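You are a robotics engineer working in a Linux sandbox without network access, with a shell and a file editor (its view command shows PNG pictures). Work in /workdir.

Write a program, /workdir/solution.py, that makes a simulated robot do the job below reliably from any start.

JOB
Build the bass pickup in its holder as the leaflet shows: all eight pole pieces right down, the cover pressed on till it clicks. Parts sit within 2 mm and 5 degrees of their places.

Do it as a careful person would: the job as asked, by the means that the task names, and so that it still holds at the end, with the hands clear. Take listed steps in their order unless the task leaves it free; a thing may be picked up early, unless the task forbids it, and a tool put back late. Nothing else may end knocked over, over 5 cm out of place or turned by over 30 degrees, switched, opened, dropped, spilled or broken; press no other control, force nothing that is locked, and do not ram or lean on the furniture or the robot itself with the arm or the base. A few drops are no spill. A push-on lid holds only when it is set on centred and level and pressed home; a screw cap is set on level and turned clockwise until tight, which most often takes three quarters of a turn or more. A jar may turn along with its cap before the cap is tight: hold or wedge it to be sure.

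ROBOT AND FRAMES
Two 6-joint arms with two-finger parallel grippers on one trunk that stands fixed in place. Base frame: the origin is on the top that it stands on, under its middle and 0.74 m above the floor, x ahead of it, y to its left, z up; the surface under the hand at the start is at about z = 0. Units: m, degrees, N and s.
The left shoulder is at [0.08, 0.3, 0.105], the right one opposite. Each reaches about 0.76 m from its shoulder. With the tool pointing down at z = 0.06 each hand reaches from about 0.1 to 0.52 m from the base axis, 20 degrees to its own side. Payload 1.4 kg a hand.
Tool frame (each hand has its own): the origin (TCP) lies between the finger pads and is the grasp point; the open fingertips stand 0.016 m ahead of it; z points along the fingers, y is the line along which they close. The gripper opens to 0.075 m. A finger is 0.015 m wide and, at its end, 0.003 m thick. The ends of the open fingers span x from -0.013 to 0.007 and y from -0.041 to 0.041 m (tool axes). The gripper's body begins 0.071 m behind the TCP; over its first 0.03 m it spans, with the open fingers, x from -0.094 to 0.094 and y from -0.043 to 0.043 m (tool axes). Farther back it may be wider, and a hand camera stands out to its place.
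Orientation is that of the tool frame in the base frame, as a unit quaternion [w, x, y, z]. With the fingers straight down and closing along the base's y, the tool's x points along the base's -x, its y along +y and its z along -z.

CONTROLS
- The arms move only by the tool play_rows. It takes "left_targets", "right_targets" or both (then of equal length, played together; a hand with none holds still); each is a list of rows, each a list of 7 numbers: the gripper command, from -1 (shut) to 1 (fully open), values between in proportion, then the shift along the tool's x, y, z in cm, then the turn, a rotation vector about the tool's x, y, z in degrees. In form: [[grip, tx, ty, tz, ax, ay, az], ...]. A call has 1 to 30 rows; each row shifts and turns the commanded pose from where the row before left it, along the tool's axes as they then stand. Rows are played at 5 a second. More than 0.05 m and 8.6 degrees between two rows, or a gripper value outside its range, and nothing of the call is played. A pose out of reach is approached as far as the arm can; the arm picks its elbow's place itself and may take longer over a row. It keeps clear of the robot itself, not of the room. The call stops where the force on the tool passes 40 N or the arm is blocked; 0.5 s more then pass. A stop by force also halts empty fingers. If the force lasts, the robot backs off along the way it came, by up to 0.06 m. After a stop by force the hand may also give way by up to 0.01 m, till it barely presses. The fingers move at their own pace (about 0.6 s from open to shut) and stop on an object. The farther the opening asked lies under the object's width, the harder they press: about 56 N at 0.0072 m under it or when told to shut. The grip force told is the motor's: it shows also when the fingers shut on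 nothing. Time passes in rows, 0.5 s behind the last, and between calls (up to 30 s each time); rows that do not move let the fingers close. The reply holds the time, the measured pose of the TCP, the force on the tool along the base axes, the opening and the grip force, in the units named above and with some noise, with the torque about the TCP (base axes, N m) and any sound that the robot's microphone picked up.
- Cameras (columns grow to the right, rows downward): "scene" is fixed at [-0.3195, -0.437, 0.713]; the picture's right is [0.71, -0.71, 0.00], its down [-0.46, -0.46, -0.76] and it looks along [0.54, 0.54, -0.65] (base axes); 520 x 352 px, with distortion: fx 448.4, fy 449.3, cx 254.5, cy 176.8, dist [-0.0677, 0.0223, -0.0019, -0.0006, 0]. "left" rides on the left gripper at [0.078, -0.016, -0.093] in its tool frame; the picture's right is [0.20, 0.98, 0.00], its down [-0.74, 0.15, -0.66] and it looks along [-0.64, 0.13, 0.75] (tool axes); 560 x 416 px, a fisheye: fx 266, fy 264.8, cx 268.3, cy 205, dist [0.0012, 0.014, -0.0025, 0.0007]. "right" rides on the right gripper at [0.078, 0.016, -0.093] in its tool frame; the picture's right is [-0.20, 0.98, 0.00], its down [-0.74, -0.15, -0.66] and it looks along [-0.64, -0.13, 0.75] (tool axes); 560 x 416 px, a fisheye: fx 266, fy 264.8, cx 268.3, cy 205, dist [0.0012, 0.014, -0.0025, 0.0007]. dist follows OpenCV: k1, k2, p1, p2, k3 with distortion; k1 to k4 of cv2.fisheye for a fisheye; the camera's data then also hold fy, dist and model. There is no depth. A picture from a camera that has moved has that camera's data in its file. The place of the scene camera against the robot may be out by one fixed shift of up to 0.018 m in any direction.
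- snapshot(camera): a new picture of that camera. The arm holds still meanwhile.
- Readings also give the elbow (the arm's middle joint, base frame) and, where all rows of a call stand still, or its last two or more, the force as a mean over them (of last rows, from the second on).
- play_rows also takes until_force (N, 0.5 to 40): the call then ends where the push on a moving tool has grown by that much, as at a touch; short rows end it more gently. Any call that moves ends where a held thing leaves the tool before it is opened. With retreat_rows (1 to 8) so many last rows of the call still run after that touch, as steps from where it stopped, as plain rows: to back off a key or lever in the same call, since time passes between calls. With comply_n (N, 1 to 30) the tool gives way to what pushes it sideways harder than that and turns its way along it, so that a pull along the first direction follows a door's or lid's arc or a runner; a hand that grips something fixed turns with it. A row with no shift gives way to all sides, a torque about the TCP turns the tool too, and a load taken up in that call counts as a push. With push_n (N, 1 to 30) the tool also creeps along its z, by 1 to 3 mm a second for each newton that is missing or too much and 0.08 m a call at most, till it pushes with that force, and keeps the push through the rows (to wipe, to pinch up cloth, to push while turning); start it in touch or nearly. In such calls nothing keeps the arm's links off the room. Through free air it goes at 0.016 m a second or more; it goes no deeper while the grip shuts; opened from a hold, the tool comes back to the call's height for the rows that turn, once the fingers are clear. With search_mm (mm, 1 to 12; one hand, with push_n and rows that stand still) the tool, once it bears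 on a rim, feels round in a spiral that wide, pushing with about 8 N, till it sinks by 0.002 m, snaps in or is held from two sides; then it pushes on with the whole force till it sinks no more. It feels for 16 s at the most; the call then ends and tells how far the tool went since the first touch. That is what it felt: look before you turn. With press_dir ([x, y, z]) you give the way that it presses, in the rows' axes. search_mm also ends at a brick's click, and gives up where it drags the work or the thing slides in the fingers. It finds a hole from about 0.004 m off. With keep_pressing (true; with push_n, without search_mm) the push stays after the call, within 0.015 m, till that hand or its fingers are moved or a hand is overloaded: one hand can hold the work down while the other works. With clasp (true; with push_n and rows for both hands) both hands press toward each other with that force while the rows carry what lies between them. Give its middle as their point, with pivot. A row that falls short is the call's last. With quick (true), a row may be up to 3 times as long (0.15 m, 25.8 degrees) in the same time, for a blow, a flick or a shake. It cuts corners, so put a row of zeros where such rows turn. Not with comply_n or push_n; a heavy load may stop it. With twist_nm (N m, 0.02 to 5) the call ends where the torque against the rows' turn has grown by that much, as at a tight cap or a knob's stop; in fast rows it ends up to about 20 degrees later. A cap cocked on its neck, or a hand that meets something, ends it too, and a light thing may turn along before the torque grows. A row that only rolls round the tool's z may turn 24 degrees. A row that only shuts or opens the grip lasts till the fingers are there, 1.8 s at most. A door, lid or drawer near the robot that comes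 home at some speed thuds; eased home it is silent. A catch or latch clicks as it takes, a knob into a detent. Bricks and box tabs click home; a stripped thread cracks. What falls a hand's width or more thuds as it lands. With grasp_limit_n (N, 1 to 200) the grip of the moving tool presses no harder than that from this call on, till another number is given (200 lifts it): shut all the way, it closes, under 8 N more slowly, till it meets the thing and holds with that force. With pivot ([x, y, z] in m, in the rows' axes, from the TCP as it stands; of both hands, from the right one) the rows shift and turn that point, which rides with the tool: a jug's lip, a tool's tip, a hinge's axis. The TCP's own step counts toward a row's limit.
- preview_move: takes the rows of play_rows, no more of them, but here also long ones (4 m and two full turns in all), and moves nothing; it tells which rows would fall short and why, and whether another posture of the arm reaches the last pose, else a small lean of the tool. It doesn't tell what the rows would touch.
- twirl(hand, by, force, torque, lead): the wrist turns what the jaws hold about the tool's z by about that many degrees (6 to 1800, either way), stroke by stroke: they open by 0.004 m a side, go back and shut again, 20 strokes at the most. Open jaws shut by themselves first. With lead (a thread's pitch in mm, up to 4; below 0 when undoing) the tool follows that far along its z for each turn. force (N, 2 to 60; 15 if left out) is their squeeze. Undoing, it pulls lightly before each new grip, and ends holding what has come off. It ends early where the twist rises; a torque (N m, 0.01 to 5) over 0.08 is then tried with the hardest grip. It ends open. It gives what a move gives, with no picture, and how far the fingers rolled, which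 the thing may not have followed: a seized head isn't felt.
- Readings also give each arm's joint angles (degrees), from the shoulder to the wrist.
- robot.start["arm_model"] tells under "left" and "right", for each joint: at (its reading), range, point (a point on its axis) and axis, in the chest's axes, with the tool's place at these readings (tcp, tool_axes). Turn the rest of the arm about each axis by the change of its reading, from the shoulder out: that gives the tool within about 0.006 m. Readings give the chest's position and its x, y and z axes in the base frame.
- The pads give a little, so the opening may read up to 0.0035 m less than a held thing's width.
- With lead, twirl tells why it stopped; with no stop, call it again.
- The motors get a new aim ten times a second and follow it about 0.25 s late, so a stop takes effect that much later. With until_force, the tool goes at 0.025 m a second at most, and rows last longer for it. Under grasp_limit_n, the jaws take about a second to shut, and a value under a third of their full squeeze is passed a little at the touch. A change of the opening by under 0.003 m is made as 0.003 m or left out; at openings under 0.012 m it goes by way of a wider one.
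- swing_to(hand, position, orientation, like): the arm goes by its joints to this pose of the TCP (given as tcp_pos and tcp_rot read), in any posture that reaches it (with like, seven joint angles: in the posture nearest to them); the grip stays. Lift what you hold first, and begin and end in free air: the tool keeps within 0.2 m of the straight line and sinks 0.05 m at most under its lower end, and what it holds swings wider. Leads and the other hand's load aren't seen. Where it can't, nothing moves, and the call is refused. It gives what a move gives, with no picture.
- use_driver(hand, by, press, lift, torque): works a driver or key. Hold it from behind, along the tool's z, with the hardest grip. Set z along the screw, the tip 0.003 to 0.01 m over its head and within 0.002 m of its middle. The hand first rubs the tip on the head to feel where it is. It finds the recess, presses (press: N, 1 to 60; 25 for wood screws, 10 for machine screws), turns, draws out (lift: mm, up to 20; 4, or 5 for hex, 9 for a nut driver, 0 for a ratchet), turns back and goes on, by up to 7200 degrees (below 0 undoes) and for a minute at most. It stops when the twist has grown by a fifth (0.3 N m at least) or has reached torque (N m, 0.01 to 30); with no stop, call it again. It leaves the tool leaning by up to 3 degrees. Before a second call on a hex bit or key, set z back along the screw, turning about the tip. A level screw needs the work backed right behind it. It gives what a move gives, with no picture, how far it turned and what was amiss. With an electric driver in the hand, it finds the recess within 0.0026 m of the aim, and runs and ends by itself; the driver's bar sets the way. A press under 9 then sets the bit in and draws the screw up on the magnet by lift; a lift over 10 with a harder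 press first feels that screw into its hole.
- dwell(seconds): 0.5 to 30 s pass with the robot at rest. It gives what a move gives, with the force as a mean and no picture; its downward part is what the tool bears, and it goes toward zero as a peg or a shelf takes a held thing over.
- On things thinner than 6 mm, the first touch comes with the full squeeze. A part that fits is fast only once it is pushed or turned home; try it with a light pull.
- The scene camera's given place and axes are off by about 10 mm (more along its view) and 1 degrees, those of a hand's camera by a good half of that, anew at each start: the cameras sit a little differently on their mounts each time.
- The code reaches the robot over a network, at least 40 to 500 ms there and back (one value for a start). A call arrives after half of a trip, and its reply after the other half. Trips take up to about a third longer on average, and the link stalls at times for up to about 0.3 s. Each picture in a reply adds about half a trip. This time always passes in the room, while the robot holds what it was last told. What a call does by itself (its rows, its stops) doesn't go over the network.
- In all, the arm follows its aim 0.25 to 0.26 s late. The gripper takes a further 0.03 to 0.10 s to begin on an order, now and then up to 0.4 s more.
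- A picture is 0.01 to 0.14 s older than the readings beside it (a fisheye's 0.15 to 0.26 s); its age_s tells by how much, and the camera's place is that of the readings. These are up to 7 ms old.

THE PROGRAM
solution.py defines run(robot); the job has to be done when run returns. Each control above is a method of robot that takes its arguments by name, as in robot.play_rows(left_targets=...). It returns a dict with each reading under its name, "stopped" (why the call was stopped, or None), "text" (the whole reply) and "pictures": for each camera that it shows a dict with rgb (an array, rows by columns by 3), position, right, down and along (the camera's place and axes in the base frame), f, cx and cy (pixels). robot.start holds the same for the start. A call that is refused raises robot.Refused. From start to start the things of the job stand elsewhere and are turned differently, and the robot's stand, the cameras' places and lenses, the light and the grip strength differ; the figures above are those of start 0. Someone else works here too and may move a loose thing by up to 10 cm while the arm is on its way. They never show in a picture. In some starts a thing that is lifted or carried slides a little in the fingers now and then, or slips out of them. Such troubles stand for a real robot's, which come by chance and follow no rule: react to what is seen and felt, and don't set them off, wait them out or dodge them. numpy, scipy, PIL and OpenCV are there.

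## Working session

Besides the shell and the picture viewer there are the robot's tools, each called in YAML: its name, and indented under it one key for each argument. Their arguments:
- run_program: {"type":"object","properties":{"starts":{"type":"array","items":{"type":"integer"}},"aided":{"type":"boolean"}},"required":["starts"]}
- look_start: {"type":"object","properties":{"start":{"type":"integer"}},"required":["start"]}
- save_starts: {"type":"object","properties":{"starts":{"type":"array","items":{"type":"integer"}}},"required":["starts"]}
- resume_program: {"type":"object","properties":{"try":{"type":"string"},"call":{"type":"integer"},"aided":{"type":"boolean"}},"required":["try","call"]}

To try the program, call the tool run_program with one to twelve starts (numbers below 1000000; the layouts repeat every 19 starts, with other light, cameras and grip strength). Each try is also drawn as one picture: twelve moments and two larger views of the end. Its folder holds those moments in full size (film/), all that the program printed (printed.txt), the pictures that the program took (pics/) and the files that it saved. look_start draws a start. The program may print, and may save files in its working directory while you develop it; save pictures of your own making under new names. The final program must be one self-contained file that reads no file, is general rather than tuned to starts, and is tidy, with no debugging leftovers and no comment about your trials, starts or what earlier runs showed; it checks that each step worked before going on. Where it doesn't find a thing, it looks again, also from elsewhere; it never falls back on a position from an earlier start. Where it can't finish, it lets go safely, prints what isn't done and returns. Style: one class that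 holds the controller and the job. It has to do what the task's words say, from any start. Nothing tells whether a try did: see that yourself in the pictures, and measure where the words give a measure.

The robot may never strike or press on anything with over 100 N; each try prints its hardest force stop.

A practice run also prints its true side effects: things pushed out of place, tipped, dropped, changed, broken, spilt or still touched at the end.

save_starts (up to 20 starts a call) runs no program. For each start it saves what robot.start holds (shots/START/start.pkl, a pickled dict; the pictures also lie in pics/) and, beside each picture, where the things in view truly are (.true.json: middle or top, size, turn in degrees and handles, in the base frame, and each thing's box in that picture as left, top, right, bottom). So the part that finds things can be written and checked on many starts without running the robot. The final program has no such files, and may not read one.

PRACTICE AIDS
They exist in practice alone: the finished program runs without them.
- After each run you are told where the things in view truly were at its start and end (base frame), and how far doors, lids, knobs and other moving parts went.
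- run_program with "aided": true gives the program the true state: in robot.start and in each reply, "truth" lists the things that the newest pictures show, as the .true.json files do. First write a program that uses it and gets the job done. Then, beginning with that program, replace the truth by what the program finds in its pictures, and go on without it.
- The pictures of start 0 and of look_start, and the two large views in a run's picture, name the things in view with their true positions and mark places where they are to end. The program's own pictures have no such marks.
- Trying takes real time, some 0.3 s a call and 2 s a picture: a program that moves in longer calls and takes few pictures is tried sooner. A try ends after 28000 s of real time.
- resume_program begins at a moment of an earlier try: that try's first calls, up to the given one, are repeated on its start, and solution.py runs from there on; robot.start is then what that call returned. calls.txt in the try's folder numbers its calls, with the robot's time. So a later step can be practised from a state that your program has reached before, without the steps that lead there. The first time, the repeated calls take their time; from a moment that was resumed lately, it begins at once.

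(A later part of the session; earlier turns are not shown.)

```bash
cd /workdir && cat src/d_job.py; cat dev/hooks.py; cat dev/stat.py
```

```text
    # ------------------------------------------------------------ choosing a grip

    def strain(self, arm, pose):
        """How awkward a tool pose is for an arm's joints; infinite where it cannot work."""
        joints = self.readings_for(arm, pose)
        margin = joint_margin(joints)
        if margin > 0:
            margin = min(margin, joint_margin(self.readings_for(arm, raised(pose, 0.008))))
        if margin < 2.5 * DEG:
            return np.inf
        stretch = max(0, -20 * DEG - joints[2]) / (14 * DEG)
        return (4 * DEG / margin) ** 2 + stretch ** 2 + 0.4 * joints[5] ** 2 + joints[4] ** 2 + joints[1] ** 2

    @staticmethod
    def lean_cost(arm, lean):
        return ((lean - 5 * DEG) / (12 * DEG)) ** 2 + 0.3 * arm.parked

    def best_turn(self, arm, name, place, grip, opening, spared, shunned=()):
        """Cost and turn of the best of the ways in which the hand can hold a part at a place."""
        points, best = hand_points(arm.side, opening), (np.inf, 0)
        poses = {spin: place @ level(0, 0, 0, spin) @ grip for spin in HANDLING[name].turns}
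        for cost, spin in sorted((self.strain(arm, pose), spin) for spin, pose in poses.items()):
            if cost >= best[0]:
                break
            hand = moved(poses[spin], points)
            # The robot keeps clear of itself by its own readings.
            as_read = moved(forward(arm.base, self.readings_for(arm, poses[spin])), points)
            room = min(self.room(hand, spared), robot_distance(as_read) - 0.005)
            if room > 0.001 and hand[:, 2].min() > 0:
                cost += sum(1.5 for pose in shunned if np.linalg.norm(to_twist(inverse(pose) @ poses[spin]) / spread(30, 20)) < 1)
                best = min(best, (cost + 0.004 / room, spin))
        return best

    def plan(self, thing, seats, pose=None, off_middle=0.0):
        """The hand, lean, turn and seat with which a part, standing at pose, is best seated; None if there is no way."""
        pose = self.pose(thing) if pose is None else pose
        width, best = 2 * thing.kind.size[1], Record(cost=np.inf)
        for lean in LEANS:
            grip = frame((off_middle, 0, 0)) @ grip_pose(max(HANDLING[thing.name].grip_line, 0.0005 - pose[2, 3]), lean)
            for arm in self.arms:
                cost = self.lean_cost(arm, lean)
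                if cost < best.cost:
                    taking, spin = self.best_turn(arm, thing.name, pose, grip, width + 0.015, [thing], self.failed_grips)
                    cost += taking
                for seat in seats:
                    if cost < best.cost:
                        if (arm.name, lean) not in seat.costs:
                            seat.costs[arm.name, lean] = self.seat_turn(arm, seat, grip)[0]
                        if cost + seat.costs[arm.name, lean] < best.cost:
                            best = Record(cost=cost + seat.costs[arm.name, lean], thing=thing, seat=seat, arm=arm, spin=spin, grip=grip, lean=lean)
        return best if best.cost < np.inf else None

    def seat_turn(self, arm, seat, grip):
        how, width = HANDLING[seat.name], 2 * KINDS[seat.name].size[1]
        spared = [seat.parent] + self.seated("coil") * (seat.name == "coil") if seat.parent else []
        pose = raised(self.seat_pose(seat), how.entry - how.depth if seat.parent else 0)
        return self.best_turn(arm, seat.name, pose, grip, width + 0.004, spared)

    def choose(self, seats):
        """The easiest plan over all loose parts, unless one is so awkward that it should have the choice of seats."""
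        for seat in seats:
            seat.costs = {}
        plans = [self.plan(thing, seats) for thing in self.named(seats[0].name) if not thing.seat]
        plans = sorted(filter(None, plans), key=lambda plan: plan.cost)
        return (plans[-1] if plans[-1].cost > 5 and not self.failed_grips else plans[0]) if plans else None

    def free_spots(self, name):
        """Clear places on the table, as seats without a parent; those between the arms come first."""
        spots = [level(x, y, 0, yaw) for x in np.arange(0.16, 0.41, 0.04) for y in np.arange(-0.32, 0.33, 0.04) for yaw in (0, np.pi / 2)]
        spots.sort(key=lambda spot: np.linalg.norm(spot[:2, 3] - (0.25, 0)))
        return (self.new_seat(name, None, spot) for spot in spots if self.room(moved(spot, body_points(name))) > 0.025)

    def relay(self, seats):
        """A plan that takes a part to a place from which it can be seated, by the other hand or with another grip."""
        for thing in self.named(seats[0].name):
            if not thing.seat and thing.name != "plate":
                ends = max(0, thing.kind.size[0] - 0.017) * np.array([1, -1])
                spots = (spot for spot in islice(self.free_spots(thing.name), 30) if self.plan(thing, seats, spot.offset))
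                spots = list(islice(spots, 6))
                plans = filter(None, (self.plan(thing, spots, off_middle=shift) for shift in {0, *ends}))
                if plan := min(plans, key=lambda plan: plan.cost, default=None):
                    return plan
        return None

    @staticmethod
    def new_seat(name, parent, offset):
        return Record(name=name, parent=parent, offset=offset, costs={})

    def seat_pose(self, seat):
        return self.pose(seat.parent) @ seat.offset if seat.parent else seat.offset

    # ------------------------------------------------------------ taking and seating

    def lose(self, thing):
        """Forgets a thing that is not where it was thought to be."""
        self.last_place = self.pose(thing)[:3, 3]
        if thing.arm:
            thing.arm.held = None
        self.things = [other for other in self.things if other is not thing]

    def take(self, plan):
        thing, arm = plan.thing, plan.arm
        opening = 2 * thing.kind.size[1] + 0.015

        def goal():
            return self.pose(thing) @ level(0, 0, 0, plan.spin) @ plan.grip
        arm.grip, planned = 2 * opening / FULL_OPENING - 1, goal()
        self.failed_grips.append(planned)
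        self.travel(arm, self.above(arm, planned, 0.045))
        if id(thing) not in self.look(arm).fits:
            self.lose(thing)
            raise InterruptedError(f"the {thing.name} is gone")
        if (np.linalg.norm(goal()[:3, 3] - planned[:3, 3]) > 0.012
                or self.room(moved(goal(), hand_points(arm.side, opening)), [thing]) < 0.0005):
            raise InterruptedError(f"the {thing.name} needs another grip")
        self.go_to(arm, self.over(arm, goal(), thing.kind.size[2] - HANDLING[thing.name].grip_line + HOVER))
        self.settle(arm, goal(), PINCH, spread(1.0, (1.5, 1.5, 10 if thing.name == "pole" else 2)), 0)
        if not self.lower(arm, goal(), PINCH, 0.001 if thing.name == "coil" else 0.0017):
            self.loosen(thing, spread((2, 2, 0), (0, 0, 2)))
            raise InterruptedError(f"the fingers did not get round the {thing.name}")
        dbg('say', 'lowered, left', self.height_over(arm, goal(), PINCH) * 1000)
        self.set_grip(arm, 0, grasp_limit_n=200 if thing.name == "cover" else 40)
        if not self.has_hold(arm, thing):
            self.set_grip(arm, opening)
            self.lose(thing)
            raise InterruptedError(f"the fingers missed the {thing.name}")
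        if thing.name == "plate" and self.pose(thing)[2, 3] > 0.01 and self.rest is None:
            self.rest = level(*self.pose(thing)[:2, 3], 0, yaw_of(self.pose(thing)))
        spin = plan.spin
        if thing.name == "pole":
            spin = yaw_of(inverse(self.pose(thing)) @ self.tool(arm) @ inverse(plan.grip))
        self.rebase(thing, arm, spin)
        held = self.own_pose(thing)
        dbg('say', 'in hand', to_twist(plan.grip @ held) / spread(1, 1), 'opening', arm.opening)
        aligned = frame(held[:3, 3] * (1, 0, 1), turn(1, np.arctan2(held[0, 2], held[2, 2])))
        self.loosen(thing, spread((0.3, 5, 0.3), (5, 0.5, 5)))
        self.pin(thing, aligned, spread((1e3, 0.25, 1e3), (0.3, 1e3, 0.3)))
        self.rise(arm, 0.015)
        if planned[2, 3] > 0.018 and thing.name == "pole":
            for other in self.named("block") + [pole for pole in self.named("pole") if not pole.seat and not pole.arm and self.pose(pole)[2, 3] > 0.002]:
                self.loosen(other, spread((1, 1, 0), (0, 0, 0.7 * (other.name == "block"))))

    def insert(self, thing, seat):
        """Leads a held part into its seat; where it bears on a rim instead, aims a little to each side in turn."""
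        arm, how, aim = thing.arm, HANDLING[thing.name], np.eye(4)
        spin = self.seat_turn(arm, seat, inverse(self.own_pose(thing)))[1]

        def goal():
            return raised(self.seat_pose(seat), how.entry) @ level(0, 0, 0, spin) @ aim @ inverse(self.own_pose(thing))

        def foot():
            return self.own_pose(thing)[:3, 3]

        def depth():
            return -self.height_over(arm, goal(), foot())
        self.travel(arm, self.above(arm, goal(), 0.025))
        self.allow_slide(thing, (0.5, 0.5, 0.5))
        self.look(arm)
        self.go_to(arm, self.over(arm, goal(), HOVER))
        for offset in AIM_OFFSETS:
            aim[:3, 3] = offset * how.tolerance[0]
            self.settle(arm, goal(), foot(), 2.5 * how.tolerance, 0.002)
            self.look(arm)
            self.settle(arm, goal(), foot(), how.tolerance, 0.002)
            self.touch(arm, goal(), foot())
            dbg('say', 'touch: depth', depth() * 1000, 'miss', self.on_arrival(arm, goal(), foot())[1] / spread(1, 1), 'force', arm.force)
            self.press(arm, foot(), SEATING_PUSH)
            dbg('say', 'pressed: depth', (moved(goal(), foot()) - moved(self.tool(arm), foot())) * 1000, 'force', arm.force)
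            if depth() > how.caught:
                break
            self.rise(arm, 0.005 + depth())
            self.allow_slide(thing, (0.5, 0.5, 1.2))
        else:
            raise InterruptedError(f"the {thing.name} does not go in")
        if depth() < how.depth - 0.0015:
            self.press(arm, foot(), SEATING_PUSH, how.depth - depth())
            dbg('say', 'pressed: depth', (moved(goal(), foot()) - moved(self.tool(arm), foot())) * 1000, 'force', arm.force)
        if thing.name == "cover" and depth() > how.depth - 0.0015:
            self.press_till_click(arm, foot())
        self.let_go(thing, seat, spin)

    def clicked(self):
        return "snap" in self.heard or "click" in self.heard

    def press_till_click(self, arm, point):
        for force in CLICK_PUSHES:
            if not self.clicked():
                self.press(arm, point, force)
                dbg('say', 'pressed:', force, moved(self.tool(arm), point) * 1000, 'force', arm.force)

    def tamp(self, thing):
        """Presses on the middle of a seated part with the shut fingertips; gives how far it stands proud."""
        top, options = raised(self.seat_pose(thing.seat), thing.kind.size[2]), []
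        for lean in LEANS:
            tip = np.array([0.005 if lean > 0 else -0.002, 0, 0.016])
            grip = hand_pose((0, 0, 0.002 * abs(np.sin(lean))), 0, lean) @ frame(-tip)
            for arm in self.arms:
                cost, spin = self.best_turn(arm, "pole", raised(top, 0.002), grip, 0, [thing])
                options.append(Record(cost=cost + self.lean_cost(arm, lean), arm=arm, tip=tip, grip=level(0, 0, 0, spin) @ grip))
        best = min(options, key=lambda option: option.cost)
        arm, tip = best.arm, best.tip
        if best.cost == np.inf:
            raise RuntimeError(f"the {thing.name} cannot be pressed down")

        def goal():
            return raised(self.seat_pose(thing.seat), thing.kind.size[2]) @ best.grip
        if self.height_over(arm, goal(), tip) < 0.008:
            self.travel(arm, self.above(arm, goal(), 0.04))
        self.set_grip(arm, 0, grasp_limit_n=40)
        self.travel(arm, self.above(arm, goal(), 0.03))
        self.look(arm)
        self.go_to(arm, self.over(arm, goal(), 0.012))
        self.settle(arm, goal(), tip, spread(1.2, (3, 3, 20)), 0)
        self.touch(arm, goal(), tip)
        self.press(arm, tip, SEATING_PUSH)
        dbg('say', 'tamp', arm.name, (moved(self.tool(arm), tip) - moved(goal(), tip)) * 1000, 'force', arm.force)
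        if thing.name == "cover":
            self.press_till_click(arm, tip)
            self.press(arm, tip, SEATING_PUSH)
        proud = self.height_over(arm, goal(), tip) + TIP_GIVE
        self.ease(arm)
        self.rise(arm, 0.022)
        return proud

    def check_seat(self, arm, thing):
        """Makes sure that a part is right down: by sight or, failing that, by touch; the cover by its click."""
        seen = id(thing) in self.look(arm).fits
        proud = self.pose(thing)[2, 3] - self.seat_pose(thing.seat)[2, 3]
        dbg('say', 'seated', seen, (self.pose(thing) - self.seat_pose(thing.seat))[:3, 3] * 1000)
        if self.clicked() if thing.name == "cover" else seen and abs(proud) < 0.0013:
            return
        proud = self.tamp(thing)
        dbg('say', 'proud', proud * 1000)
        if self.clicked() if thing.name == "cover" else abs(proud) < 0.002:
            return
        if proud < -0.002:
            self.lose(thing)
        else:
            self.set_pose(thing, raised(self.pose(thing), proud), spread(1.5, 2))
            thing.seat = None
        raise InterruptedError(f"the {thing.name} is not right down in its seat")

    def let_go(self, thing, seat, spin):
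        arm = thing.arm
        self.ease(arm)
        self.rebase(thing, None)
        self.set_grip(arm, 2 * thing.kind.size[1] + 0.005)
        self.loosen(thing, spread((1, 1, 10), (2, 2, 2)))
        if seat.parent:
            thing.seat = seat
            self.pin(thing, seat.offset @ level(0, 0, 0, spin),
                     spread((0.3, 0.3, 1.0), (0.5, 0.3, 0.4 if thing.name != "pole" else 1e3)), seat.parent)
        else:
            self.pin(thing, seat.offset @ level(0, 0, 0, spin), spread((1e3, 1e3, 0.15), (0.15, 0.15, 1e3)))
        self.rise(arm, 0.022)

    def set_down(self, thing, spot=None):
        """Stands a held part on a spot, or else on the first free one that the hand can reach."""
        arm, grip, foot = thing.arm, inverse(self.own_pose(thing)), self.own_pose(thing)[:3, 3]
        spots = [spot] if spot else self.free_spots(thing.name)
        if thing.name == "plate" and self.rest is not None:
            spots = [self.new_seat("plate", None, raised(self.rest, REST_SIZE[2]))]
        for spot in spots:
            cost, spin = self.seat_turn(arm, spot, grip)
            if cost < np.inf:
                goal = spot.offset @ level(0, 0, 0, spin) @ grip
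                self.travel(arm, self.over(arm, goal, 0.01))
                self.touch(arm, goal, foot)
                self.press(arm, foot, 4)
                self.let_go(thing, spot, spin)
                self.look(arm)
                return
        raise RuntimeError(f"there is no free place for the {thing.name}")

    def fill(self, seats):
        """Puts a part on each of some seats."""
        setbacks = 0
        while seats := [seat for seat in seats if not any(thing.seat is seat for thing in self.things)]:
            try:
                for arm in self.arms:
                    if arm.held:
                        self.set_down(arm.held)
                plan = self.search(seats[0].name, lambda: self.choose(seats) or self.relay(seats))
                dbg('say', '=== fill', plan.thing.name, plan.arm.name, 'lean', plan.lean / DEG, 'cost', plan.cost, self.pose(plan.thing)[:3, 3], self.seat_pose(plan.seat)[:3, 3])
                self.heard = ""
                self.take(plan)
                if not plan.seat.parent:
                    self.set_down(plan.thing, plan.seat)
                    raise InterruptedError(f"a {plan.thing.name} had to be moved nearer first")
                self.insert(plan.thing, plan.seat)
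                self.check_seat(plan.arm, plan.thing)
                self.failed_grips.pop()
                setbacks = 0
            except InterruptedError as setback:
                dbg('say', 'SETBACK', setback)
                setbacks += 1
                if setbacks > 7:
                    raise RuntimeError(str(setback)) from setback
                print(f"Going on after a setback: {setback}.")
            dbg('checkpoint', self)

    # ------------------------------------------------------------ looking around

    def view(self, arm, x, y, z, yaw, lean, opening=0.02):
        arm.grip = 2 * opening / FULL_OPENING - 1
        try:
            self.travel(arm, backward(arm.base, hand_pose((x, y * arm.side, z), yaw * DEG * arm.side, lean * DEG)))
        except InterruptedError as setback:
            print(f"Looking from where the hand has got to: {setback}.")
        self.look(arm)

    def survey(self):
        for arm in self.arms:
            self.swing(arm, backward(arm.base, hand_pose((0.33, 0.29 * arm.side, 0.12))))
        for arm in self.arms[::-1]:
            for view in SURVEY:
                self.view(arm, *view)
        dbg('say', 'survey', [thing.name for thing in self.things])
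        dbg('checkpoint', self)

    def search(self, name, find):
        """Looks from more and more places till find gives something, first near the place where a thing was lost."""
        views = [(arm, view) for arm in self.arms for view in SURVEY + MORE_VIEWS]
        views.sort(key=lambda pair: np.linalg.norm(self.last_place[:2] - np.multiply(pair[1][:2], (1, pair[0].side))))
        views = views[:3] + sorted(views[3:], key=lambda pair: pair[0] is not views[2][0])
        while not (found := find()):
            if not views:
                raise RuntimeError(f"no {name} was found within reach")
            arm, view = views.pop(0)
            self.view(arm, *view)
        return found

    # ------------------------------------------------------------ the job

    def seated(self, name):
        return [thing for thing in self.named(name) if thing.seat]

    def seats_on(self, parent, name, places):
        taken = [thing.seat.offset[:3, 3] for thing in self.seated(name) if thing.seat.parent is parent]  #D
        places = [place for place in places if not any(np.allclose(place, other) for other in taken)]  #D
        return [self.new_seat(name, parent, frame(place)) for place in places]

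    def build(self):
        if not self.things:  #D
            self.survey()  #D
        holder = self.search("holder", lambda: self.named("holder"))[0]
        self.fill(self.seats_on(holder, "plate", [(0, 0, NEST_FLOOR)]))
        plate = self.seated("plate")[0]
        self.fill(self.seats_on(plate, "coil", [(0, y, plate.kind.size[2]) for y in (-ROW, ROW)]))
        for coil in sorted(self.seated("coil"), key=lambda coil: self.pose(coil)[0, 3]):
            self.fill(self.seats_on(coil, "pole", [(x, 0, 0) for x in np.arange(-1.5, 2) * PITCH]))
        self.fill(self.seats_on(plate, "cover", [(0, 0, plate.kind.size[2])]))

    def withdraw(self, arm):
        """Puts down what a hand still holds and takes the hand clear."""
        if arm.held:
            self.set_down(arm.held)
        if not arm.parked:
            self.park(arm)

    def work(self):
        troubles = RuntimeError, InterruptedError, self.robot.Refused
        try:
            self.build()
            print("Done: all parts are seated and the cover has clicked.")
        except troubles as trouble:
            dbg('say', 'GIVE UP', trouble)
            left = {name: KINDS[name].count - len(self.seated(name)) for name in HANDLING}
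            print(f"Giving up: {trouble}. Not done:", *[f"{count} x {name}," for name, count in left.items() if count], "the cover's click.")
        for arm in self.arms * 2:
            try:
                self.withdraw(arm)
            except troubles as trouble:
                print(f"The {arm.name} hand is not clear yet: {trouble}.")


def run(robot):
    PickupBuilder(robot).work()


# ======== development hooks
import pickle, time, traceback, os
np.set_printoptions(precision=2, suppress=True, linewidth=200)
LOG, TXT, NCALL = [], [], [0]
def say(*a):
    TXT.append('%3d ' % NCALL[0] + ' '.join(('%.3f' % x if isinstance(x, (float, np.floating)) else str(x)) for x in a))
def _played(B, arm, r):
    for l in r['text'].split('\n'):
        if not l.startswith(('left_', 'right_', 'time_s', 'chest', 'left joints allow', 'right joints allow')): say('   >>', l[:300])
    if r['stopped']: say('   STOP', r['stopped'])
def _state(B):
    return pickle.dumps({k: v for k, v in B.__dict__.items() if k != 'robot'})
def _checkpoint(B):
    open('cp_%d.pkl' % NCALL[0], 'wb').write(_state(B)); say('CHECKPOINT')
_tr = []
def _study(B, s, lost):
    tr = LOG[-1][4].get('truth') or []
    for t in B.things:
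        if t.arm or (t.seat and t is B.__dict__.get('_last')):
            P = B.pose(t); c = [u for u in tr if t.name[:4] in u['name'] and 'rest' not in u['name'] and 'block' not in u['name']]
            c = min(c, key=lambda u: np.linalg.norm(u['centre'][:2] - P[:2, 3])) if c else None
            if t.arm: B._last = t
            if c: _tr.append('[T-E %s tilt %s/%.1f]' % ((np.r_[c['centre'][:2], c['foot_top_z'][1]] - np.r_[moved(P, t.kind.size * (0, 0, .5))[:2], P[2, 3] + (0.01 if t.name == 'plate' else t.kind.size[2])]) * 1000, c['tilt'], np.arccos(min(1, P[2, 2])) / DEG))
    say('   look', s.arm.name, ' '.join(_tr), ('LOST ' + str([t.name for t in lost])) if lost else ''); _tr.clear()
    LOG.append(('state', NCALL[0], _state(B)))
DBG = dict(say=say, played=_played, checkpoint=_checkpoint, study=_study,
    track=lambda B, s, t, f: (t.arm or t.seat or f.match < 0.55 or f.surprise > 12) and _tr.append('%s%s:%.2f/%.0f' % ('*' if t.arm else '+' if t.seat else '', t.name[:3], f.match, f.surprise)),
    held=lambda B, t, f, b, p: b.match > f.match + 0.08 and _tr.append('SLID%s %.2f>%.2f %s' % ('!' if b.match > max(f.match + 0.15, 0.5) else '?', f.match, b.match, (to_twist(inverse(p) @ b.pose) / spread(1, 1))[[0, 2, 4]])),
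    settle=lambda B, a, k, m, h: say('     settle', k, m / spread(1, 1), 'h %.1f' % (h * 1000)),
    nudge=lambda B, a, step, target, flank: say('       nudge', step / DEG, 'err', (a.joints - target) * flank / DEG),
    cross=lambda B, a, room, rad: (room < 0.012 or rad) and say('   cross room', room, rad))
def dbg(tag, *a):
    if tag in DBG: DBG[tag](*a)
class Spy:
    def __init__(s, robot): s.r = robot; s.start = robot.start; s.Refused = robot.Refused; s.B = None
    def __getattr__(s, name):
        def f(**k):
            if name == 'snapshot': LOG.append(('before', NCALL[0] + 1, _state(s.B)))
            NCALL[0] += 1
            r = getattr(s.r, name)(**k)
            LOG.append(('call', NCALL[0], name, k, r)); return r
        return f
def run(robot):
    spy = Spy(robot); t0 = time.time()
    try:
        resumed = RESUME and robot.start.get('time_s', 1) > 0.5
        if resumed:
            B = PickupBuilder.__new__(PickupBuilder); B.__dict__.update(pickle.load(open(RESUME, 'rb'))); B.robot = spy
            NCALL[0] = int(RESUME.split('_')[-1][:-4])
            for t in B.things: t.kind = KINDS[t.name]
            B.__dict__.setdefault('last_place', np.array([0.3, 0, 0])); B.__dict__.setdefault('rest', None)
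            B.__dict__.setdefault('failed_grips', [])
            for a in B.arms:
                if a.friction.ndim == 1: a.friction = FRICTION.copy(); B.swing(a, a.joints)
        else:
            LOG.append(('start', 0, robot.start)); B = PickupBuilder(spy)
        spy.B = B
        eval(ENTRY if resumed or not RESUME else "B.work()")
    except Exception:
        say(traceback.format_exc()); print(traceback.format_exc()[-600:])
    finally:
        say('real', time.time() - t0, 'cpu', time.process_time(), 'pics', sum(l[0] == 'before' for l in LOG))
        open('log.txt', 'w').write('\n'.join(TXT) + '\n'); pickle.dump(LOG, open('log.pkl', 'wb'))
import sys,glob,re,collections
for d in sorted(glob.glob('/workdir/runs/%s_start*'%sys.argv[1]),key=lambda s:int(s.split('start')[1])):
    try: L=open(d+'/log.txt').read().split('\n')
    except Exception: print(d,'no log');continue
    out=[];cur=None
    for l in L:
        if '=== fill' in l: w=l.split();cur=[w[3][:3]+w[4][0].upper(),0,''];out.append(cur)
        elif 'touch: depth' in l: cur[1]+=1
        elif 'SETBACK' in l: cur[2]+='<%s %s>'%(l.split()[0],l.split('SETBACK')[1].strip())
        elif ' tamp ' in l: cur[2]+='T'
        elif ' proud ' in l: cur[2]+='(%.1f)'%float(l.split()[-1])
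        elif 'pressed: ' in l and 'depth' not in l: cur[2]=re.sub(r'@\d+$','',cur[2])+'@'+l.split()[2]
        elif '>>' in l and 'snap' not in l and cur: cur[2]+='{%s %s}'%(l.split()[0],l.split('>>')[1][:50])
        elif 'GIVE UP' in l or 'Traceback' in l or 'LOST' in l: out.append(['!!'+l.split()[0]+l[l.find('LOST'):] if 'LOST' in l else '!!'+l,1,''])
    print(d.split('_start')[1],' '.join(o[0]+('' if o[1]==1 else 'x%d'%o[1])+o[2] for o in out),L[-2].split('real')[-1])
```

run_program:
  starts: [21,22,23,24,35,36,37,38,39,45,49,52]
  aided: true

```text
start 21: the program ran to its end; ended at 589 s after 251 calls; force stops 0; side effects: none; picture: runs/022_start21/film.png
truly, at the start (base frame, m): pickup baseplate middle [0.197, 0.218, 0.023], turned -112.0 degrees; pickup coil middle [0.4, 0.178, 0.007], turned -46.0 degrees; pickup coil middle [0.416, 0.016, 0.007], turned -92.0 degrees; pole piece middle [0.211, -0.093, 0.011], turned 28.0 degrees; pole piece middle [0.173, -0.027, 0.011], turned -35.0 degrees; pole piece middle [0.208, -0.207, 0.011], turned 153.0 degrees; pole piece middle [0.319, -0.319, 0.011], turned -43.0 degrees; pole piece middle [0.319, -0.126, 0.015], turned -90.0 degrees; pole piece middle [0.319, -0.162, 0.015], turned -90.0 degrees; pole piece middle [0.368, -0.23, 0.011], turned -91.0 degrees; pole piece middle [0.235, -0.174, 0.011], turned 82.0 degrees; pickup cover middle [0.418, -0.189, 0.009], turned -93.0 degrees; pole block middle [0.297, -0.18, 0.006], turned -90.0 degrees; plate rest middle [0.197, 0.218, 0.009], turned -112.0 degrees; leaflet middle [0.599, -0.06, 0.133], turned -81.0 degrees
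truly, at the end (base frame, m): pickup baseplate middle [0.312, 0.025, 0.027], turned -90.0 degrees; pickup coil middle [0.299, 0.024, 0.032], turned -90.0 degrees; pickup coil middle [0.324, 0.024, 0.032], turned -90.0 degrees; pole piece middle [0.299, 0.015, 0.036], turned 28.0 degrees; pole piece middle [0.299, 0.053, 0.036], turned 23.0 degrees; pole piece middle [0.324, -0.004, 0.036], turned 151.0 degrees; pole piece middle [0.299, -0.004, 0.036], turned -45.0 degrees; pole piece middle [0.324, 0.053, 0.036], turned -34.0 degrees; pole piece middle [0.324, 0.015, 0.036], turned -29.0 degrees; pole piece middle [0.324, 0.034, 0.036], turned -93.0 degrees; pole piece middle [0.299, 0.034, 0.036], turned 130.0 degrees; pickup cover middle [0.312, 0.025, 0.034], turned -90.0 degrees; plate rest middle [0.197, 0.218, 0.009], turned -112.0 degrees; pole block middle [0.299, -0.179, 0.006], turned -90.0 degrees
Done: all parts are seated and the cover has clicked.

start 22: the program ran to its end; ended at 599 s after 257 calls; force stops 0; side effects: none; picture: runs/022_start22/film.png
truly, at the start (base frame, m): pickup baseplate middle [0.184, 0.355, 0.023], turned -81.0 degrees; pickup coil middle [0.443, 0.218, 0.007], turned -90.0 degrees; pickup coil middle [0.181, 0.186, 0.007], turned 19.0 degrees; pole piece middle [0.299, 0.115, 0.011], turned -152.0 degrees; pole piece middle [0.187, 0.131, 0.011], turned 52.0 degrees; pole piece middle [0.223, 0.009, 0.011], turned -146.0 degrees; pole piece middle [0.087, 0.006, 0.011], turned -166.0 degrees; pole piece middle [0.227, 0.139, 0.011], turned 63.0 degrees; pole piece middle [0.319, 0.038, 0.015], turned -90.0 degrees; pole piece middle [0.46, 0.099, 0.011], turned -80.0 degrees; pole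 piece middle [0.319, -0.034, 0.015], turned -90.0 degrees; pickup cover middle [0.44, 0.001, 0.009], turned -109.0 degrees; leaflet middle [0.606, 0.161, 0.133], turned -89.0 degrees; plate rest middle [0.184, 0.355, 0.009], turned -81.0 degrees; pole block middle [0.297, 0.02, 0.006], turned -90.0 degrees
truly, at the end (base frame, m): pickup baseplate middle [0.312, 0.225, 0.027], turned 90.0 degrees; pole piece middle [0.299, 0.235, 0.036], turned -93.0 degrees; pole piece middle [0.299, 0.216, 0.036], turned 95.0 degrees; pole piece middle [0.299, 0.197, 0.036], turned -82.0 degrees; pole piece middle [0.323, 0.234, 0.036], turned -74.0 degrees; pole piece middle [0.299, 0.254, 0.036], turned 103.0 degrees; pole piece middle [0.323, 0.253, 0.036], turned -38.0 degrees; pole piece middle [0.323, 0.215, 0.036], turned -8.0 degrees; pole piece middle [0.323, 0.197, 0.036], turned -31.0 degrees; pickup cover middle [0.312, 0.225, 0.034], turned 89.0 degrees; plate rest middle [0.184, 0.355, 0.009], turned -81.0 degrees; pole block middle [0.298, 0.019, 0.006], turned -90.0 degrees; leaflet middle [0.606, 0.161, 0.133], turned -89.0 degrees
Done: all parts are seated and the cover has clicked.

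start 23: the program ran to its end; ended at 602 s after 290 calls; force stops 0; side effects: none; picture: runs/022_start23/film.png
truly, at the start (base frame, m): pickup baseplate middle [0.222, 0.286, 0.023], turned -77.0 degrees; pickup coil middle [0.237, 0.459, 0.007], turned -146.0 degrees; pickup coil middle [0.427, 0.184, 0.007], turned -26.0 degrees; pole piece middle [0.233, 0.01, 0.011], turned 36.0 degrees; pole piece middle [0.33, 0.013, 0.011], turned 47.0 degrees; pole piece middle [0.271, -0.114, 0.015], turned -104.0 degrees; pole piece middle [0.129, -0.147, 0.011], turned -74.0 degrees; pole piece middle [0.33, -0.055, 0.015], turned -104.0 degrees; pole piece middle [0.322, -0.09, 0.015], turned -104.0 degrees; pole piece middle [0.313, -0.125, 0.015], turned -104.0 degrees; pole piece middle [0.305, -0.16, 0.015], turned -104.0 degrees; pickup cover middle [0.409, -0.041, 0.009], turned -81.0 degrees; leaflet middle [0.602, 0.234, 0.133], turned -91.0 degrees; plate rest middle [0.222, 0.286, 0.009], turned -77.0 degrees; pole block middle [0.296, -0.102, 0.006], turned -104.0 degrees
truly, at the end (base frame, m): pickup baseplate middle [0.312, 0.125, 0.027], turned -90.0 degrees; pole piece middle [0.299, 0.154, 0.036], turned 102.0 degrees; pole piece middle [0.299, 0.116, 0.036], turned 104.0 degrees; pole piece middle [0.323, 0.154, 0.036], turned -43.0 degrees; pole piece middle [0.299, 0.097, 0.036], turned -90.0 degrees; pole piece middle [0.299, 0.135, 0.036], turned -105.0 degrees; pole piece middle [0.323, 0.116, 0.036], turned -39.0 degrees; pole piece middle [0.323, 0.135, 0.036], turned -36.0 degrees; pole piece middle [0.323, 0.097, 0.036], turned -93.0 degrees; pickup cover middle [0.312, 0.125, 0.034], turned -90.0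 degrees; plate rest middle [0.222, 0.286, 0.009], turned -77.0 degrees; pole block middle [0.298, -0.104, 0.006], turned -103.0 degrees; leaflet middle [0.602, 0.234, 0.133], turned -91.0 degrees
Done: all parts are seated and the cover has clicked.

start 24: the program ran to its end; ended at 369 s after 135 calls; force stops 0; side effects: none; picture: runs/022_start24/film.png
truly, at the start (base frame, m): pickup baseplate middle [0.299, 0.353, 0.023], turned -93.0 degrees; pickup coil middle [0.152, 0.275, 0.007], turned -107.0 degrees; pickup coil middle [0.422, 0.183, 0.007], turned -92.0 degrees; pole piece middle [0.133, -0.005, 0.011], turned 99.0 degrees; pole piece middle [0.271, -0.063, 0.015], turned -99.0 degrees; pole piece middle [0.181, -0.05, 0.011], turned 6.0 degrees; pole piece middle [0.115, -0.176, 0.011], turned 150.0 degrees; pole piece middle [0.32, -0.035, 0.015], turned -99.0 degrees; pole piece middle [0.315, -0.07, 0.015], turned -99.0 degrees; pole piece middle [0.309, -0.106, 0.015], turned -99.0 degrees; pole piece middle [0.303, -0.141, 0.015], turned -99.0 degrees; pickup cover middle [0.441, -0.077, 0.009], turned -85.0 degrees; plate rest middle [0.299, 0.353, 0.009], turned -93.0 degrees; pole block middle [0.29, -0.084, 0.006], turned -99.0 degrees; leaflet middle [0.602, 0.016, 0.133], turned -92.0 degrees
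truly, at the end (base frame, m): pickup baseplate middle [0.312, 0.125, 0.027], turned 90.0 degrees; pickup coil middle [0.153, -0.001, 0.021], turned -177.0 degrees; pickup coil middle [0.3, 0.125, 0.032], turned -91.0 degrees; pole piece middle [0.271, -0.063, 0.015], turned -99.0 degrees; pole piece middle [0.181, -0.05, 0.011], turned 6.0 degrees; pole piece middle [0.115, -0.176, 0.011], turned 150.0 degrees; pole piece middle [0.315, -0.07, 0.015], turned -99.0 degrees; pole piece middle [0.309, -0.106, 0.015], turned -99.0 degrees; pole piece middle [0.303, -0.141, 0.015], turned -99.0 degrees; pickup cover middle [0.441, -0.077, 0.009], turned -85.0 degrees; plate rest middle [0.299, 0.353, 0.009], turned -93.0 degrees; pole block middle [0.29, -0.084, 0.006], turned -99.0 degrees
Going on after a setback: a coil had to be moved nearer first.
Giving up: no coil was found within reach. Not done: 1 x coil, 8 x pole, 1 x cover, the cover's click.

start 35: the program ran to its end; ended at 531 s after 249 calls; force stops 0; side effects: none; picture: runs/022_start35/film.png
truly, at the start (base frame, m): pickup baseplate middle [0.228, 0.225, 0.023], turned -69.0 degrees; pickup coil middle [0.178, 0.088, 0.007], turned -131.0 degrees; pickup coil middle [0.363, 0.173, 0.007], turned 114.0 degrees; pole piece middle [0.172, -0.074, 0.011], turned -33.0 degrees; pole piece middle [0.251, -0.172, 0.011], turned 18.0 degrees; pole piece middle [0.068, -0.149, 0.011], turned 145.0 degrees; pole piece middle [0.215, -0.145, 0.011], turned 17.0 degrees; pole piece middle [0.39, 0.003, 0.011], turned 38.0 degrees; pole piece middle [0.319, -0.162, 0.015], turned -90.0 degrees; pole piece middle [0.376, -0.208, 0.011], turned 154.0 degrees; pole piece middle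 [0.319, -0.234, 0.015], turned -90.0 degrees; pickup cover middle [0.409, -0.123, 0.009], turned -78.0 degrees; pole block middle [0.297, -0.18, 0.006], turned -90.0 degrees; plate rest middle [0.228, 0.225, 0.009], turned -69.0 degrees; leaflet middle [0.593, 0.037, 0.133], turned -98.0 degrees
truly, at the end (base frame, m): pickup baseplate middle [0.312, 0.025, 0.027], turned -90.0 degrees; pickup coil middle [0.323, 0.025, 0.032], turned -90.0 degrees; pickup coil middle [0.299, 0.025, 0.032], turned 90.0 degrees; pole piece middle [0.299, 0.053, 0.036], turned 37.0 degrees; pole piece middle [0.323, 0.053, 0.036], turned 124.0 degrees; pole piece middle [0.299, -0.004, 0.036], turned -35.0 degrees; pole piece middle [0.323, 0.034, 0.036], turned 11.0 degrees; pole piece middle [0.323, 0.015, 0.036], turned -122.0 degrees; pole piece middle [0.299, 0.015, 0.036], turned -171.0 degrees; pole piece middle [0.323, -0.004, 0.036], turned -104.0 degrees; pickup cover middle [0.312, 0.025, 0.034], turned -90.0 degrees; plate rest middle [0.228, 0.225, 0.009], turned -69.0 degrees; pole block middle [0.299, -0.179, 0.006], turned -90.0 degrees
Done: all parts are seated and the cover has clicked.

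start 36: the program ran to its end; ended at 683 s after 305 calls; force stops 0; side effects: none; picture: runs/022_start36/film.png
truly, at the start (base frame, m): pickup baseplate middle [0.319, 0.36, 0.023], turned -124.0 degrees; pickup coil middle [0.411, 0.143, 0.007], turned -28.0 degrees; pickup coil middle [0.447, 0.209, 0.007], turned -6.0 degrees; pole piece middle [0.147, 0.02, 0.011], turned -32.0 degrees; pole piece middle [0.152, -0.077, 0.011], turned 79.0 degrees; pole piece middle [0.122, -0.045, 0.011], turned 74.0 degrees; pole piece middle [0.107, -0.156, 0.011], turned 174.0 degrees; pole piece middle [0.291, -0.035, 0.015], turned -85.0 degrees; pole piece middle [0.377, -0.082, 0.011], turned -171.0 degrees; pole piece middle [0.42, -0.122, 0.011], turned 153.0 degrees; pole piece middle [0.179, -0.127, 0.011], turned -168.0 degrees; pickup cover middle [0.444, 0.0, 0.009], turned -62.0 degrees; plate rest middle [0.319, 0.36, 0.009], turned -124.0 degrees; leaflet middle [0.618, 0.158, 0.133], turned -88.0 degrees; pole block middle [0.273, -0.091, 0.006], turned -85.0 degrees
truly, at the end (base frame, m): pickup baseplate middle [0.312, 0.125, 0.027], turned 90.0 degrees; pole piece middle [0.3, 0.154, 0.036], turned 30.0 degrees; pole piece middle [0.3, 0.097, 0.036], turned 142.0 degrees; pole piece middle [0.3, 0.116, 0.036], turned 147.0 degrees; pole piece middle [0.324, 0.117, 0.036], turned -143.0 degrees; pole piece middle [0.324, 0.154, 0.036], turned -34.0 degrees; pole piece middle [0.324, 0.135, 0.036], turned -123.0 degrees; pole piece middle [0.324, 0.097, 0.036], turned 175.0 degrees; pole piece middle [0.3, 0.135, 0.036], turned -88.0 degrees; pickup cover middle [0.312, 0.125, 0.034], turned -90.0 degrees; plate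 rest middle [0.319, 0.36, 0.009], turned -124.0 degrees; pole block middle [0.273, -0.091, 0.006], turned -86.0 degrees
Going on after a setback: a part slipped out of the fingers.
Done: all parts are seated and the cover has clicked.

start 37: the program ran to its end; ended at 324 s after 138 calls; force stops 0; side effects: none; picture: runs/022_start37/film.png
truly, at the start (base frame, m): pickup baseplate middle [0.166, 0.064, 0.023], turned -110.0 degrees; pickup coil middle [0.425, -0.012, 0.007], turned 169.0 degrees; pickup coil middle [0.391, 0.101, 0.007], turned 73.0 degrees; pole piece middle [0.153, -0.171, 0.011], turned 7.0 degrees; pole piece middle [0.177, -0.243, 0.011], turned -168.0 degrees; pole piece middle [0.115, -0.216, 0.011], turned -27.0 degrees; pole piece middle [0.205, -0.393, 0.011], turned -25.0 degrees; pole piece middle [0.319, -0.226, 0.015], turned -90.0 degrees; pole piece middle [0.319, -0.262, 0.015], turned -90.0 degrees; pole piece middle [0.319, -0.298, 0.015], turned -90.0 degrees; pole piece middle [0.417, -0.362, 0.011], turned 16.0 degrees; pickup cover middle [0.428, -0.256, 0.009], turned -12.0 degrees; pole block middle [0.297, -0.28, 0.006], turned -90.0 degrees; leaflet middle [0.599, -0.14, 0.133], turned -89.0 degrees; plate rest middle [0.166, 0.064, 0.009], turned -110.0 degrees
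truly, at the end (base frame, m): pickup baseplate middle [0.312, -0.075, 0.027], turned -90.0 degrees; pickup coil middle [0.3, -0.075, 0.032], turned 90.0 degrees; pickup coil middle [0.409, -0.066, 0.011], turned 31.0 degrees; pole piece middle [0.153, -0.171, 0.011], turned 7.0 degrees; pole piece middle [0.177, -0.243, 0.011], turned -168.0 degrees; pole piece middle [0.115, -0.216, 0.011], turned -27.0 degrees; pole piece middle [0.205, -0.393, 0.011], turned -25.0 degrees; pole piece middle [0.319, -0.226, 0.015], turned -90.0 degrees; pole piece middle [0.319, -0.262, 0.015], turned -90.0 degrees; pole piece middle [0.319, -0.298, 0.015], turned -90.0 degrees; pole piece middle [0.417, -0.362, 0.011], turned 16.0 degrees; pickup cover middle [0.428, -0.256, 0.009], turned -12.0 degrees; pole block middle [0.297, -0.28, 0.006], turned -90.0 degrees; plate rest middle [0.166, 0.064, 0.009], turned -110.0 degrees; leaflet middle [0.599, -0.14, 0.133], turned -89.0 degrees
Going on after a setback: the fingers did not get round the coil.
Going on after a setback: a part slipped out of the fingers.
Going on after a setback: a part slipped out of the fingers.
Giving up: no coil was found within reach. Not done: 1 x coil, 8 x pole, 1 x cover, the cover's click.

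start 38: the program ran to its end; ended at 538 s after 264 calls; force stops 0; side effects: none; picture: runs/022_start38/film.png
truly, at the start (base frame, m): pickup baseplate middle [0.235, 0.295, 0.023], turned -91.0 degrees; pickup coil middle [0.364, 0.169, 0.007], turned 85.0 degrees; pickup coil middle [0.108, 0.126, 0.007], turned -102.0 degrees; pole piece middle [0.193, -0.04, 0.011], turned 88.0 degrees; pole piece middle [0.168, -0.002, 0.011], turned -46.0 degrees; pole piece middle [0.207, -0.166, 0.015], turned -88.0 degrees; pole piece middle [0.097, -0.164, 0.011], turned 66.0 degrees; pole piece middle [0.372, 0.062, 0.011], turned 72.0 degrees; pole piece middle [0.25, -0.128, 0.015], turned -88.0 degrees; pole piece middle [0.355, -0.028, 0.011], turned 70.0 degrees; pole piece middle [0.253, -0.2, 0.015], turned -88.0 degrees; pickup cover middle [0.361, -0.147, 0.009], turned -93.0 degrees; plate rest middle [0.235, 0.295, 0.009], turned -91.0 degrees; pole block middle [0.229, -0.147, 0.006], turned -88.0 degrees; leaflet middle [0.515, -0.021, 0.133], turned -88.0 degrees
truly, at the end (base frame, m): pickup baseplate middle [0.262, 0.075, 0.027], turned -90.0 degrees; pickup coil middle [0.274, 0.074, 0.032], turned 90.0 degrees; pickup coil middle [0.249, 0.074, 0.032], turned -90.0 degrees; pole piece middle [0.249, 0.064, 0.036], turned 146.0 degrees; pole piece middle [0.249, 0.102, 0.036], turned 13.0 degrees; pole piece middle [0.274, 0.103, 0.036], turned -55.0 degrees; pole piece middle [0.274, 0.046, 0.036], turned 34.0 degrees; pole piece middle [0.249, 0.046, 0.036], turned 88.0 degrees; pole piece middle [0.274, 0.065, 0.036], turned -40.0 degrees; pole piece middle [0.249, 0.083, 0.036], turned 55.0 degrees; pole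 piece middle [0.274, 0.084, 0.036], turned -30.0 degrees; pickup cover middle [0.262, 0.075, 0.034], turned -90.0 degrees; plate rest middle [0.235, 0.295, 0.009], turned -91.0 degrees; pole block middle [0.232, -0.143, 0.006], turned -87.0 degrees
Done: all parts are seated and the cover has clicked.

start 39: the program ran to its end; ended at 522 s after 265 calls; force stops 0; side effects: none; picture: runs/022_start39/film.png
truly, at the start (base frame, m): pickup baseplate middle [0.191, 0.207, 0.023], turned -102.0 degrees; pickup coil middle [0.397, 0.042, 0.007], turned -100.0 degrees; pickup coil middle [0.392, 0.258, 0.007], turned -175.0 degrees; pole piece middle [0.22, 0.082, 0.011], turned -113.0 degrees; pole piece middle [0.067, -0.026, 0.011], turned 3.0 degrees; pole piece middle [0.245, -0.145, 0.015], turned -79.0 degrees; pole piece middle [0.387, -0.259, 0.011], turned 53.0 degrees; pole piece middle [0.274, -0.065, 0.015], turned -79.0 degrees; pole piece middle [0.281, -0.101, 0.015], turned -79.0 degrees; pole piece middle [0.288, -0.136, 0.015], turned -79.0 degrees; pole piece middle [0.275, -0.252, 0.011], turned -150.0 degrees; pickup cover middle [0.415, -0.157, 0.009], turned -92.0 degrees; leaflet middle [0.605, 0.152, 0.133], turned -92.0 degrees; pole block middle [0.263, -0.123, 0.006], turned -79.0 degrees; plate rest middle [0.191, 0.207, 0.009], turned -102.0 degrees
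truly, at the end (base frame, m): pickup baseplate middle [0.312, 0.075, 0.027], turned -90.0 degrees; pickup coil middle [0.323, 0.074, 0.032], turned -90.0 degrees; pickup coil middle [0.3, 0.074, 0.032], turned 90.0 degrees; pole piece middle [0.3, 0.065, 0.036], turned -54.0 degrees; pole piece middle [0.3, 0.103, 0.036], turned -11.0 degrees; pole piece middle [0.323, 0.046, 0.036], turned -127.0 degrees; pole piece middle [0.3, 0.083, 0.036], turned 125.0 degrees; pole piece middle [0.323, 0.103, 0.036], turned -14.0 degrees; pole piece middle [0.323, 0.065, 0.036], turned -33.0 degrees; pole piece middle [0.324, 0.084, 0.036], turned -17.0 degrees; pole piece middle [0.3, 0.046, 0.036], turned -66.0 degrees; pickup cover middle [0.312, 0.075, 0.034], turned -90.0 degrees; plate rest middle [0.191, 0.207, 0.009], turned -102.0 degrees; pole block middle [0.265, -0.122, 0.006], turned -79.0 degrees; leaflet middle [0.605, 0.152, 0.133], turned -92.0 degrees
Done: all parts are seated and the cover has clicked.

start 45: the program ran to its end; ended at 620 s after 311 calls; force stops 0; side effects: none; picture: runs/022_start45/film.png
truly, at the start (base frame, m): pickup baseplate middle [0.265, 0.252, 0.023], turned -103.0 degrees; pickup coil middle [0.196, 0.029, 0.007], turned 106.0 degrees; pickup coil middle [0.396, 0.247, 0.007], turned 62.0 degrees; pole piece middle [0.196, -0.076, 0.011], turned -117.0 degrees; pole piece middle [0.114, -0.03, 0.011], turned -5.0 degrees; pole piece middle [0.115, -0.125, 0.011], turned -146.0 degrees; pole piece middle [0.229, -0.1, 0.011], turned 85.0 degrees; pole piece middle [0.319, -0.126, 0.015], turned -90.0 degrees; pole piece middle [0.357, -0.101, 0.011], turned 5.0 degrees; pole piece middle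 [0.319, -0.198, 0.015], turned -90.0 degrees; pole piece middle [0.386, -0.307, 0.011], turned -80.0 degrees; pickup cover middle [0.409, -0.133, 0.009], turned -97.0 degrees; plate rest middle [0.265, 0.252, 0.009], turned -103.0 degrees; pole block middle [0.297, -0.18, 0.006], turned -90.0 degrees; leaflet middle [0.603, 0.069, 0.133], turned -83.0 degrees
truly, at the end (base frame, m): pickup baseplate middle [0.312, 0.025, 0.027], turned -90.0 degrees; pickup coil middle [0.323, 0.024, 0.032], turned 90.0 degrees; pickup coil middle [0.299, 0.024, 0.032], turned -90.0 degrees; pole piece middle [0.299, 0.015, 0.036], turned -97.0 degrees; pole piece middle [0.299, 0.053, 0.036], turned 86.0 degrees; pole piece middle [0.299, 0.034, 0.036], turned 82.0 degrees; pole piece middle [0.323, 0.053, 0.036], turned -18.0 degrees; pole piece middle [0.323, 0.034, 0.036], turned -27.0 degrees; pole piece middle [0.323, 0.015, 0.036], turned -11.0 degrees; pole piece middle [0.299, -0.004, 0.036], turned -67.0 degrees; pickup cover middle [0.312, 0.025, 0.034], turned -90.0 degrees; plate rest middle [0.265, 0.252, 0.009], turned -103.0 degrees; pole block middle [0.299, -0.18, 0.006], turned -90.0 degrees
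Going on after a setback: a part slipped out of the fingers.
Going on after a setback: the coil is gone.
Done: all parts are seated and the cover has clicked.

start 49: the program ran to its end; ended at 577 s after 277 calls; force stops 0; side effects: none; picture: runs/022_start49/film.png
truly, at the start (base frame, m): pickup baseplate middle [0.268, 0.247, 0.023], turned -67.0 degrees; pickup coil middle [0.359, 0.21, 0.007], turned 104.0 degrees; pickup coil middle [0.432, 0.284, 0.007], turned -86.0 degrees; pole piece middle [0.231, 0.051, 0.011], turned -53.0 degrees; pole piece middle [0.185, -0.07, 0.011], turned 114.0 degrees; pole piece middle [0.223, -0.048, 0.011], turned 92.0 degrees; pole piece middle [0.178, -0.202, 0.011], turned -162.0 degrees; pole piece middle [0.319, -0.076, 0.015], turned -90.0 degrees; pole piece middle [0.368, -0.065, 0.011], turned 145.0 degrees; pole piece middle [0.319, -0.148, 0.015], turned -90.0 degrees; pole piece middle [0.316, -0.299, 0.011], turned -75.0 degrees; pickup cover middle [0.402, -0.167, 0.009], turned -93.0 degrees; plate rest middle [0.268, 0.247, 0.009], turned -67.0 degrees; pole block middle [0.297, -0.13, 0.006], turned -90.0 degrees; leaflet middle [0.606, 0.053, 0.133], turned -85.0 degrees
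truly, at the end (base frame, m): pickup baseplate middle [0.312, 0.075, 0.027], turned -90.0 degrees; pickup coil middle [0.299, 0.074, 0.032], turned 90.0 degrees; pickup coil middle [0.323, 0.074, 0.032], turned -90.0 degrees; pole piece middle [0.299, 0.102, 0.036], turned 13.0 degrees; pole piece middle [0.299, 0.083, 0.036], turned 127.0 degrees; pole piece middle [0.299, 0.064, 0.036], turned 149.0 degrees; pole piece middle [0.323, 0.065, 0.036], turned -145.0 degrees; pole piece middle [0.323, 0.102, 0.036], turned -33.0 degrees; pole piece middle [0.323, 0.046, 0.036], turned 116.0 degrees; pole piece middle [0.323, 0.084, 0.036], turned -57.0 degrees; pole piece middle [0.299, 0.046, 0.036], turned -60.0 degrees; pickup cover middle [0.312, 0.075, 0.034], turned -90.0 degrees; plate rest middle [0.268, 0.247, 0.009], turned -67.0 degrees; pole block middle [0.299, -0.13, 0.006], turned -90.0 degrees
Done: all parts are seated and the cover has clicked.

start 52: the program ran to its end; ended at 547 s after 269 calls; force stops 0; side effects: none; picture: runs/022_start52/film.png
truly, at the start (base frame, m): pickup baseplate middle [0.242, 0.353, 0.023], turned -70.0 degrees; pickup coil middle [0.401, 0.23, 0.007], turned -17.0 degrees; pickup coil middle [0.181, 0.194, 0.007], turned -163.0 degrees; pole piece middle [0.225, 0.132, 0.011], turned 167.0 degrees; pole piece middle [0.085, 0.047, 0.011], turned 170.0 degrees; pole piece middle [0.254, -0.099, 0.015], turned -96.0 degrees; pole piece middle [0.306, -0.032, 0.015], turned -96.0 degrees; pole piece middle [0.302, -0.068, 0.015], turned -96.0 degrees; pole piece middle [0.323, -0.103, 0.011], turned 23.0 degrees; pole piece middle [0.294, -0.139, 0.015], turned -96.0 degrees; pickup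 cover middle [0.464, -0.073, 0.009], turned -128.0 degrees; leaflet middle [0.591, 0.232, 0.133], turned -88.0 degrees; plate rest middle [0.242, 0.353, 0.009], turned -70.0 degrees; pole block middle [0.278, -0.083, 0.006], turned -96.0 degrees
truly, at the end (base frame, m): pickup baseplate middle [0.312, 0.125, 0.027], turned -90.0 degrees; pickup coil middle [0.3, 0.124, 0.032], turned -90.0 degrees; pickup coil middle [0.323, 0.124, 0.032], turned 90.0 degrees; pole piece middle [0.299, 0.153, 0.036], turned -148.0 degrees; pole piece middle [0.299, 0.134, 0.036], turned -129.0 degrees; pole piece middle [0.323, 0.115, 0.036], turned -36.0 degrees; pole piece middle [0.323, 0.096, 0.036], turned 116.0 degrees; pole piece middle [0.299, 0.115, 0.036], turned -98.0 degrees; pole piece middle [0.324, 0.153, 0.036], turned -34.0 degrees; pole piece middle [0.299, 0.096, 0.036], turned -53.0 degrees; pole piece middle [0.323, 0.134, 0.036], turned -36.0 degrees; pickup cover middle [0.312, 0.125, 0.034], turned -90.0 degrees; plate rest middle [0.242, 0.353, 0.009], turned -70.0 degrees; pole block middle [0.279, -0.085, 0.006], turned -96.0 degrees; leaflet middle [0.591, 0.232, 0.133], turned -88.0 degrees
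Done: all parts are seated and the cover has clicked.
```

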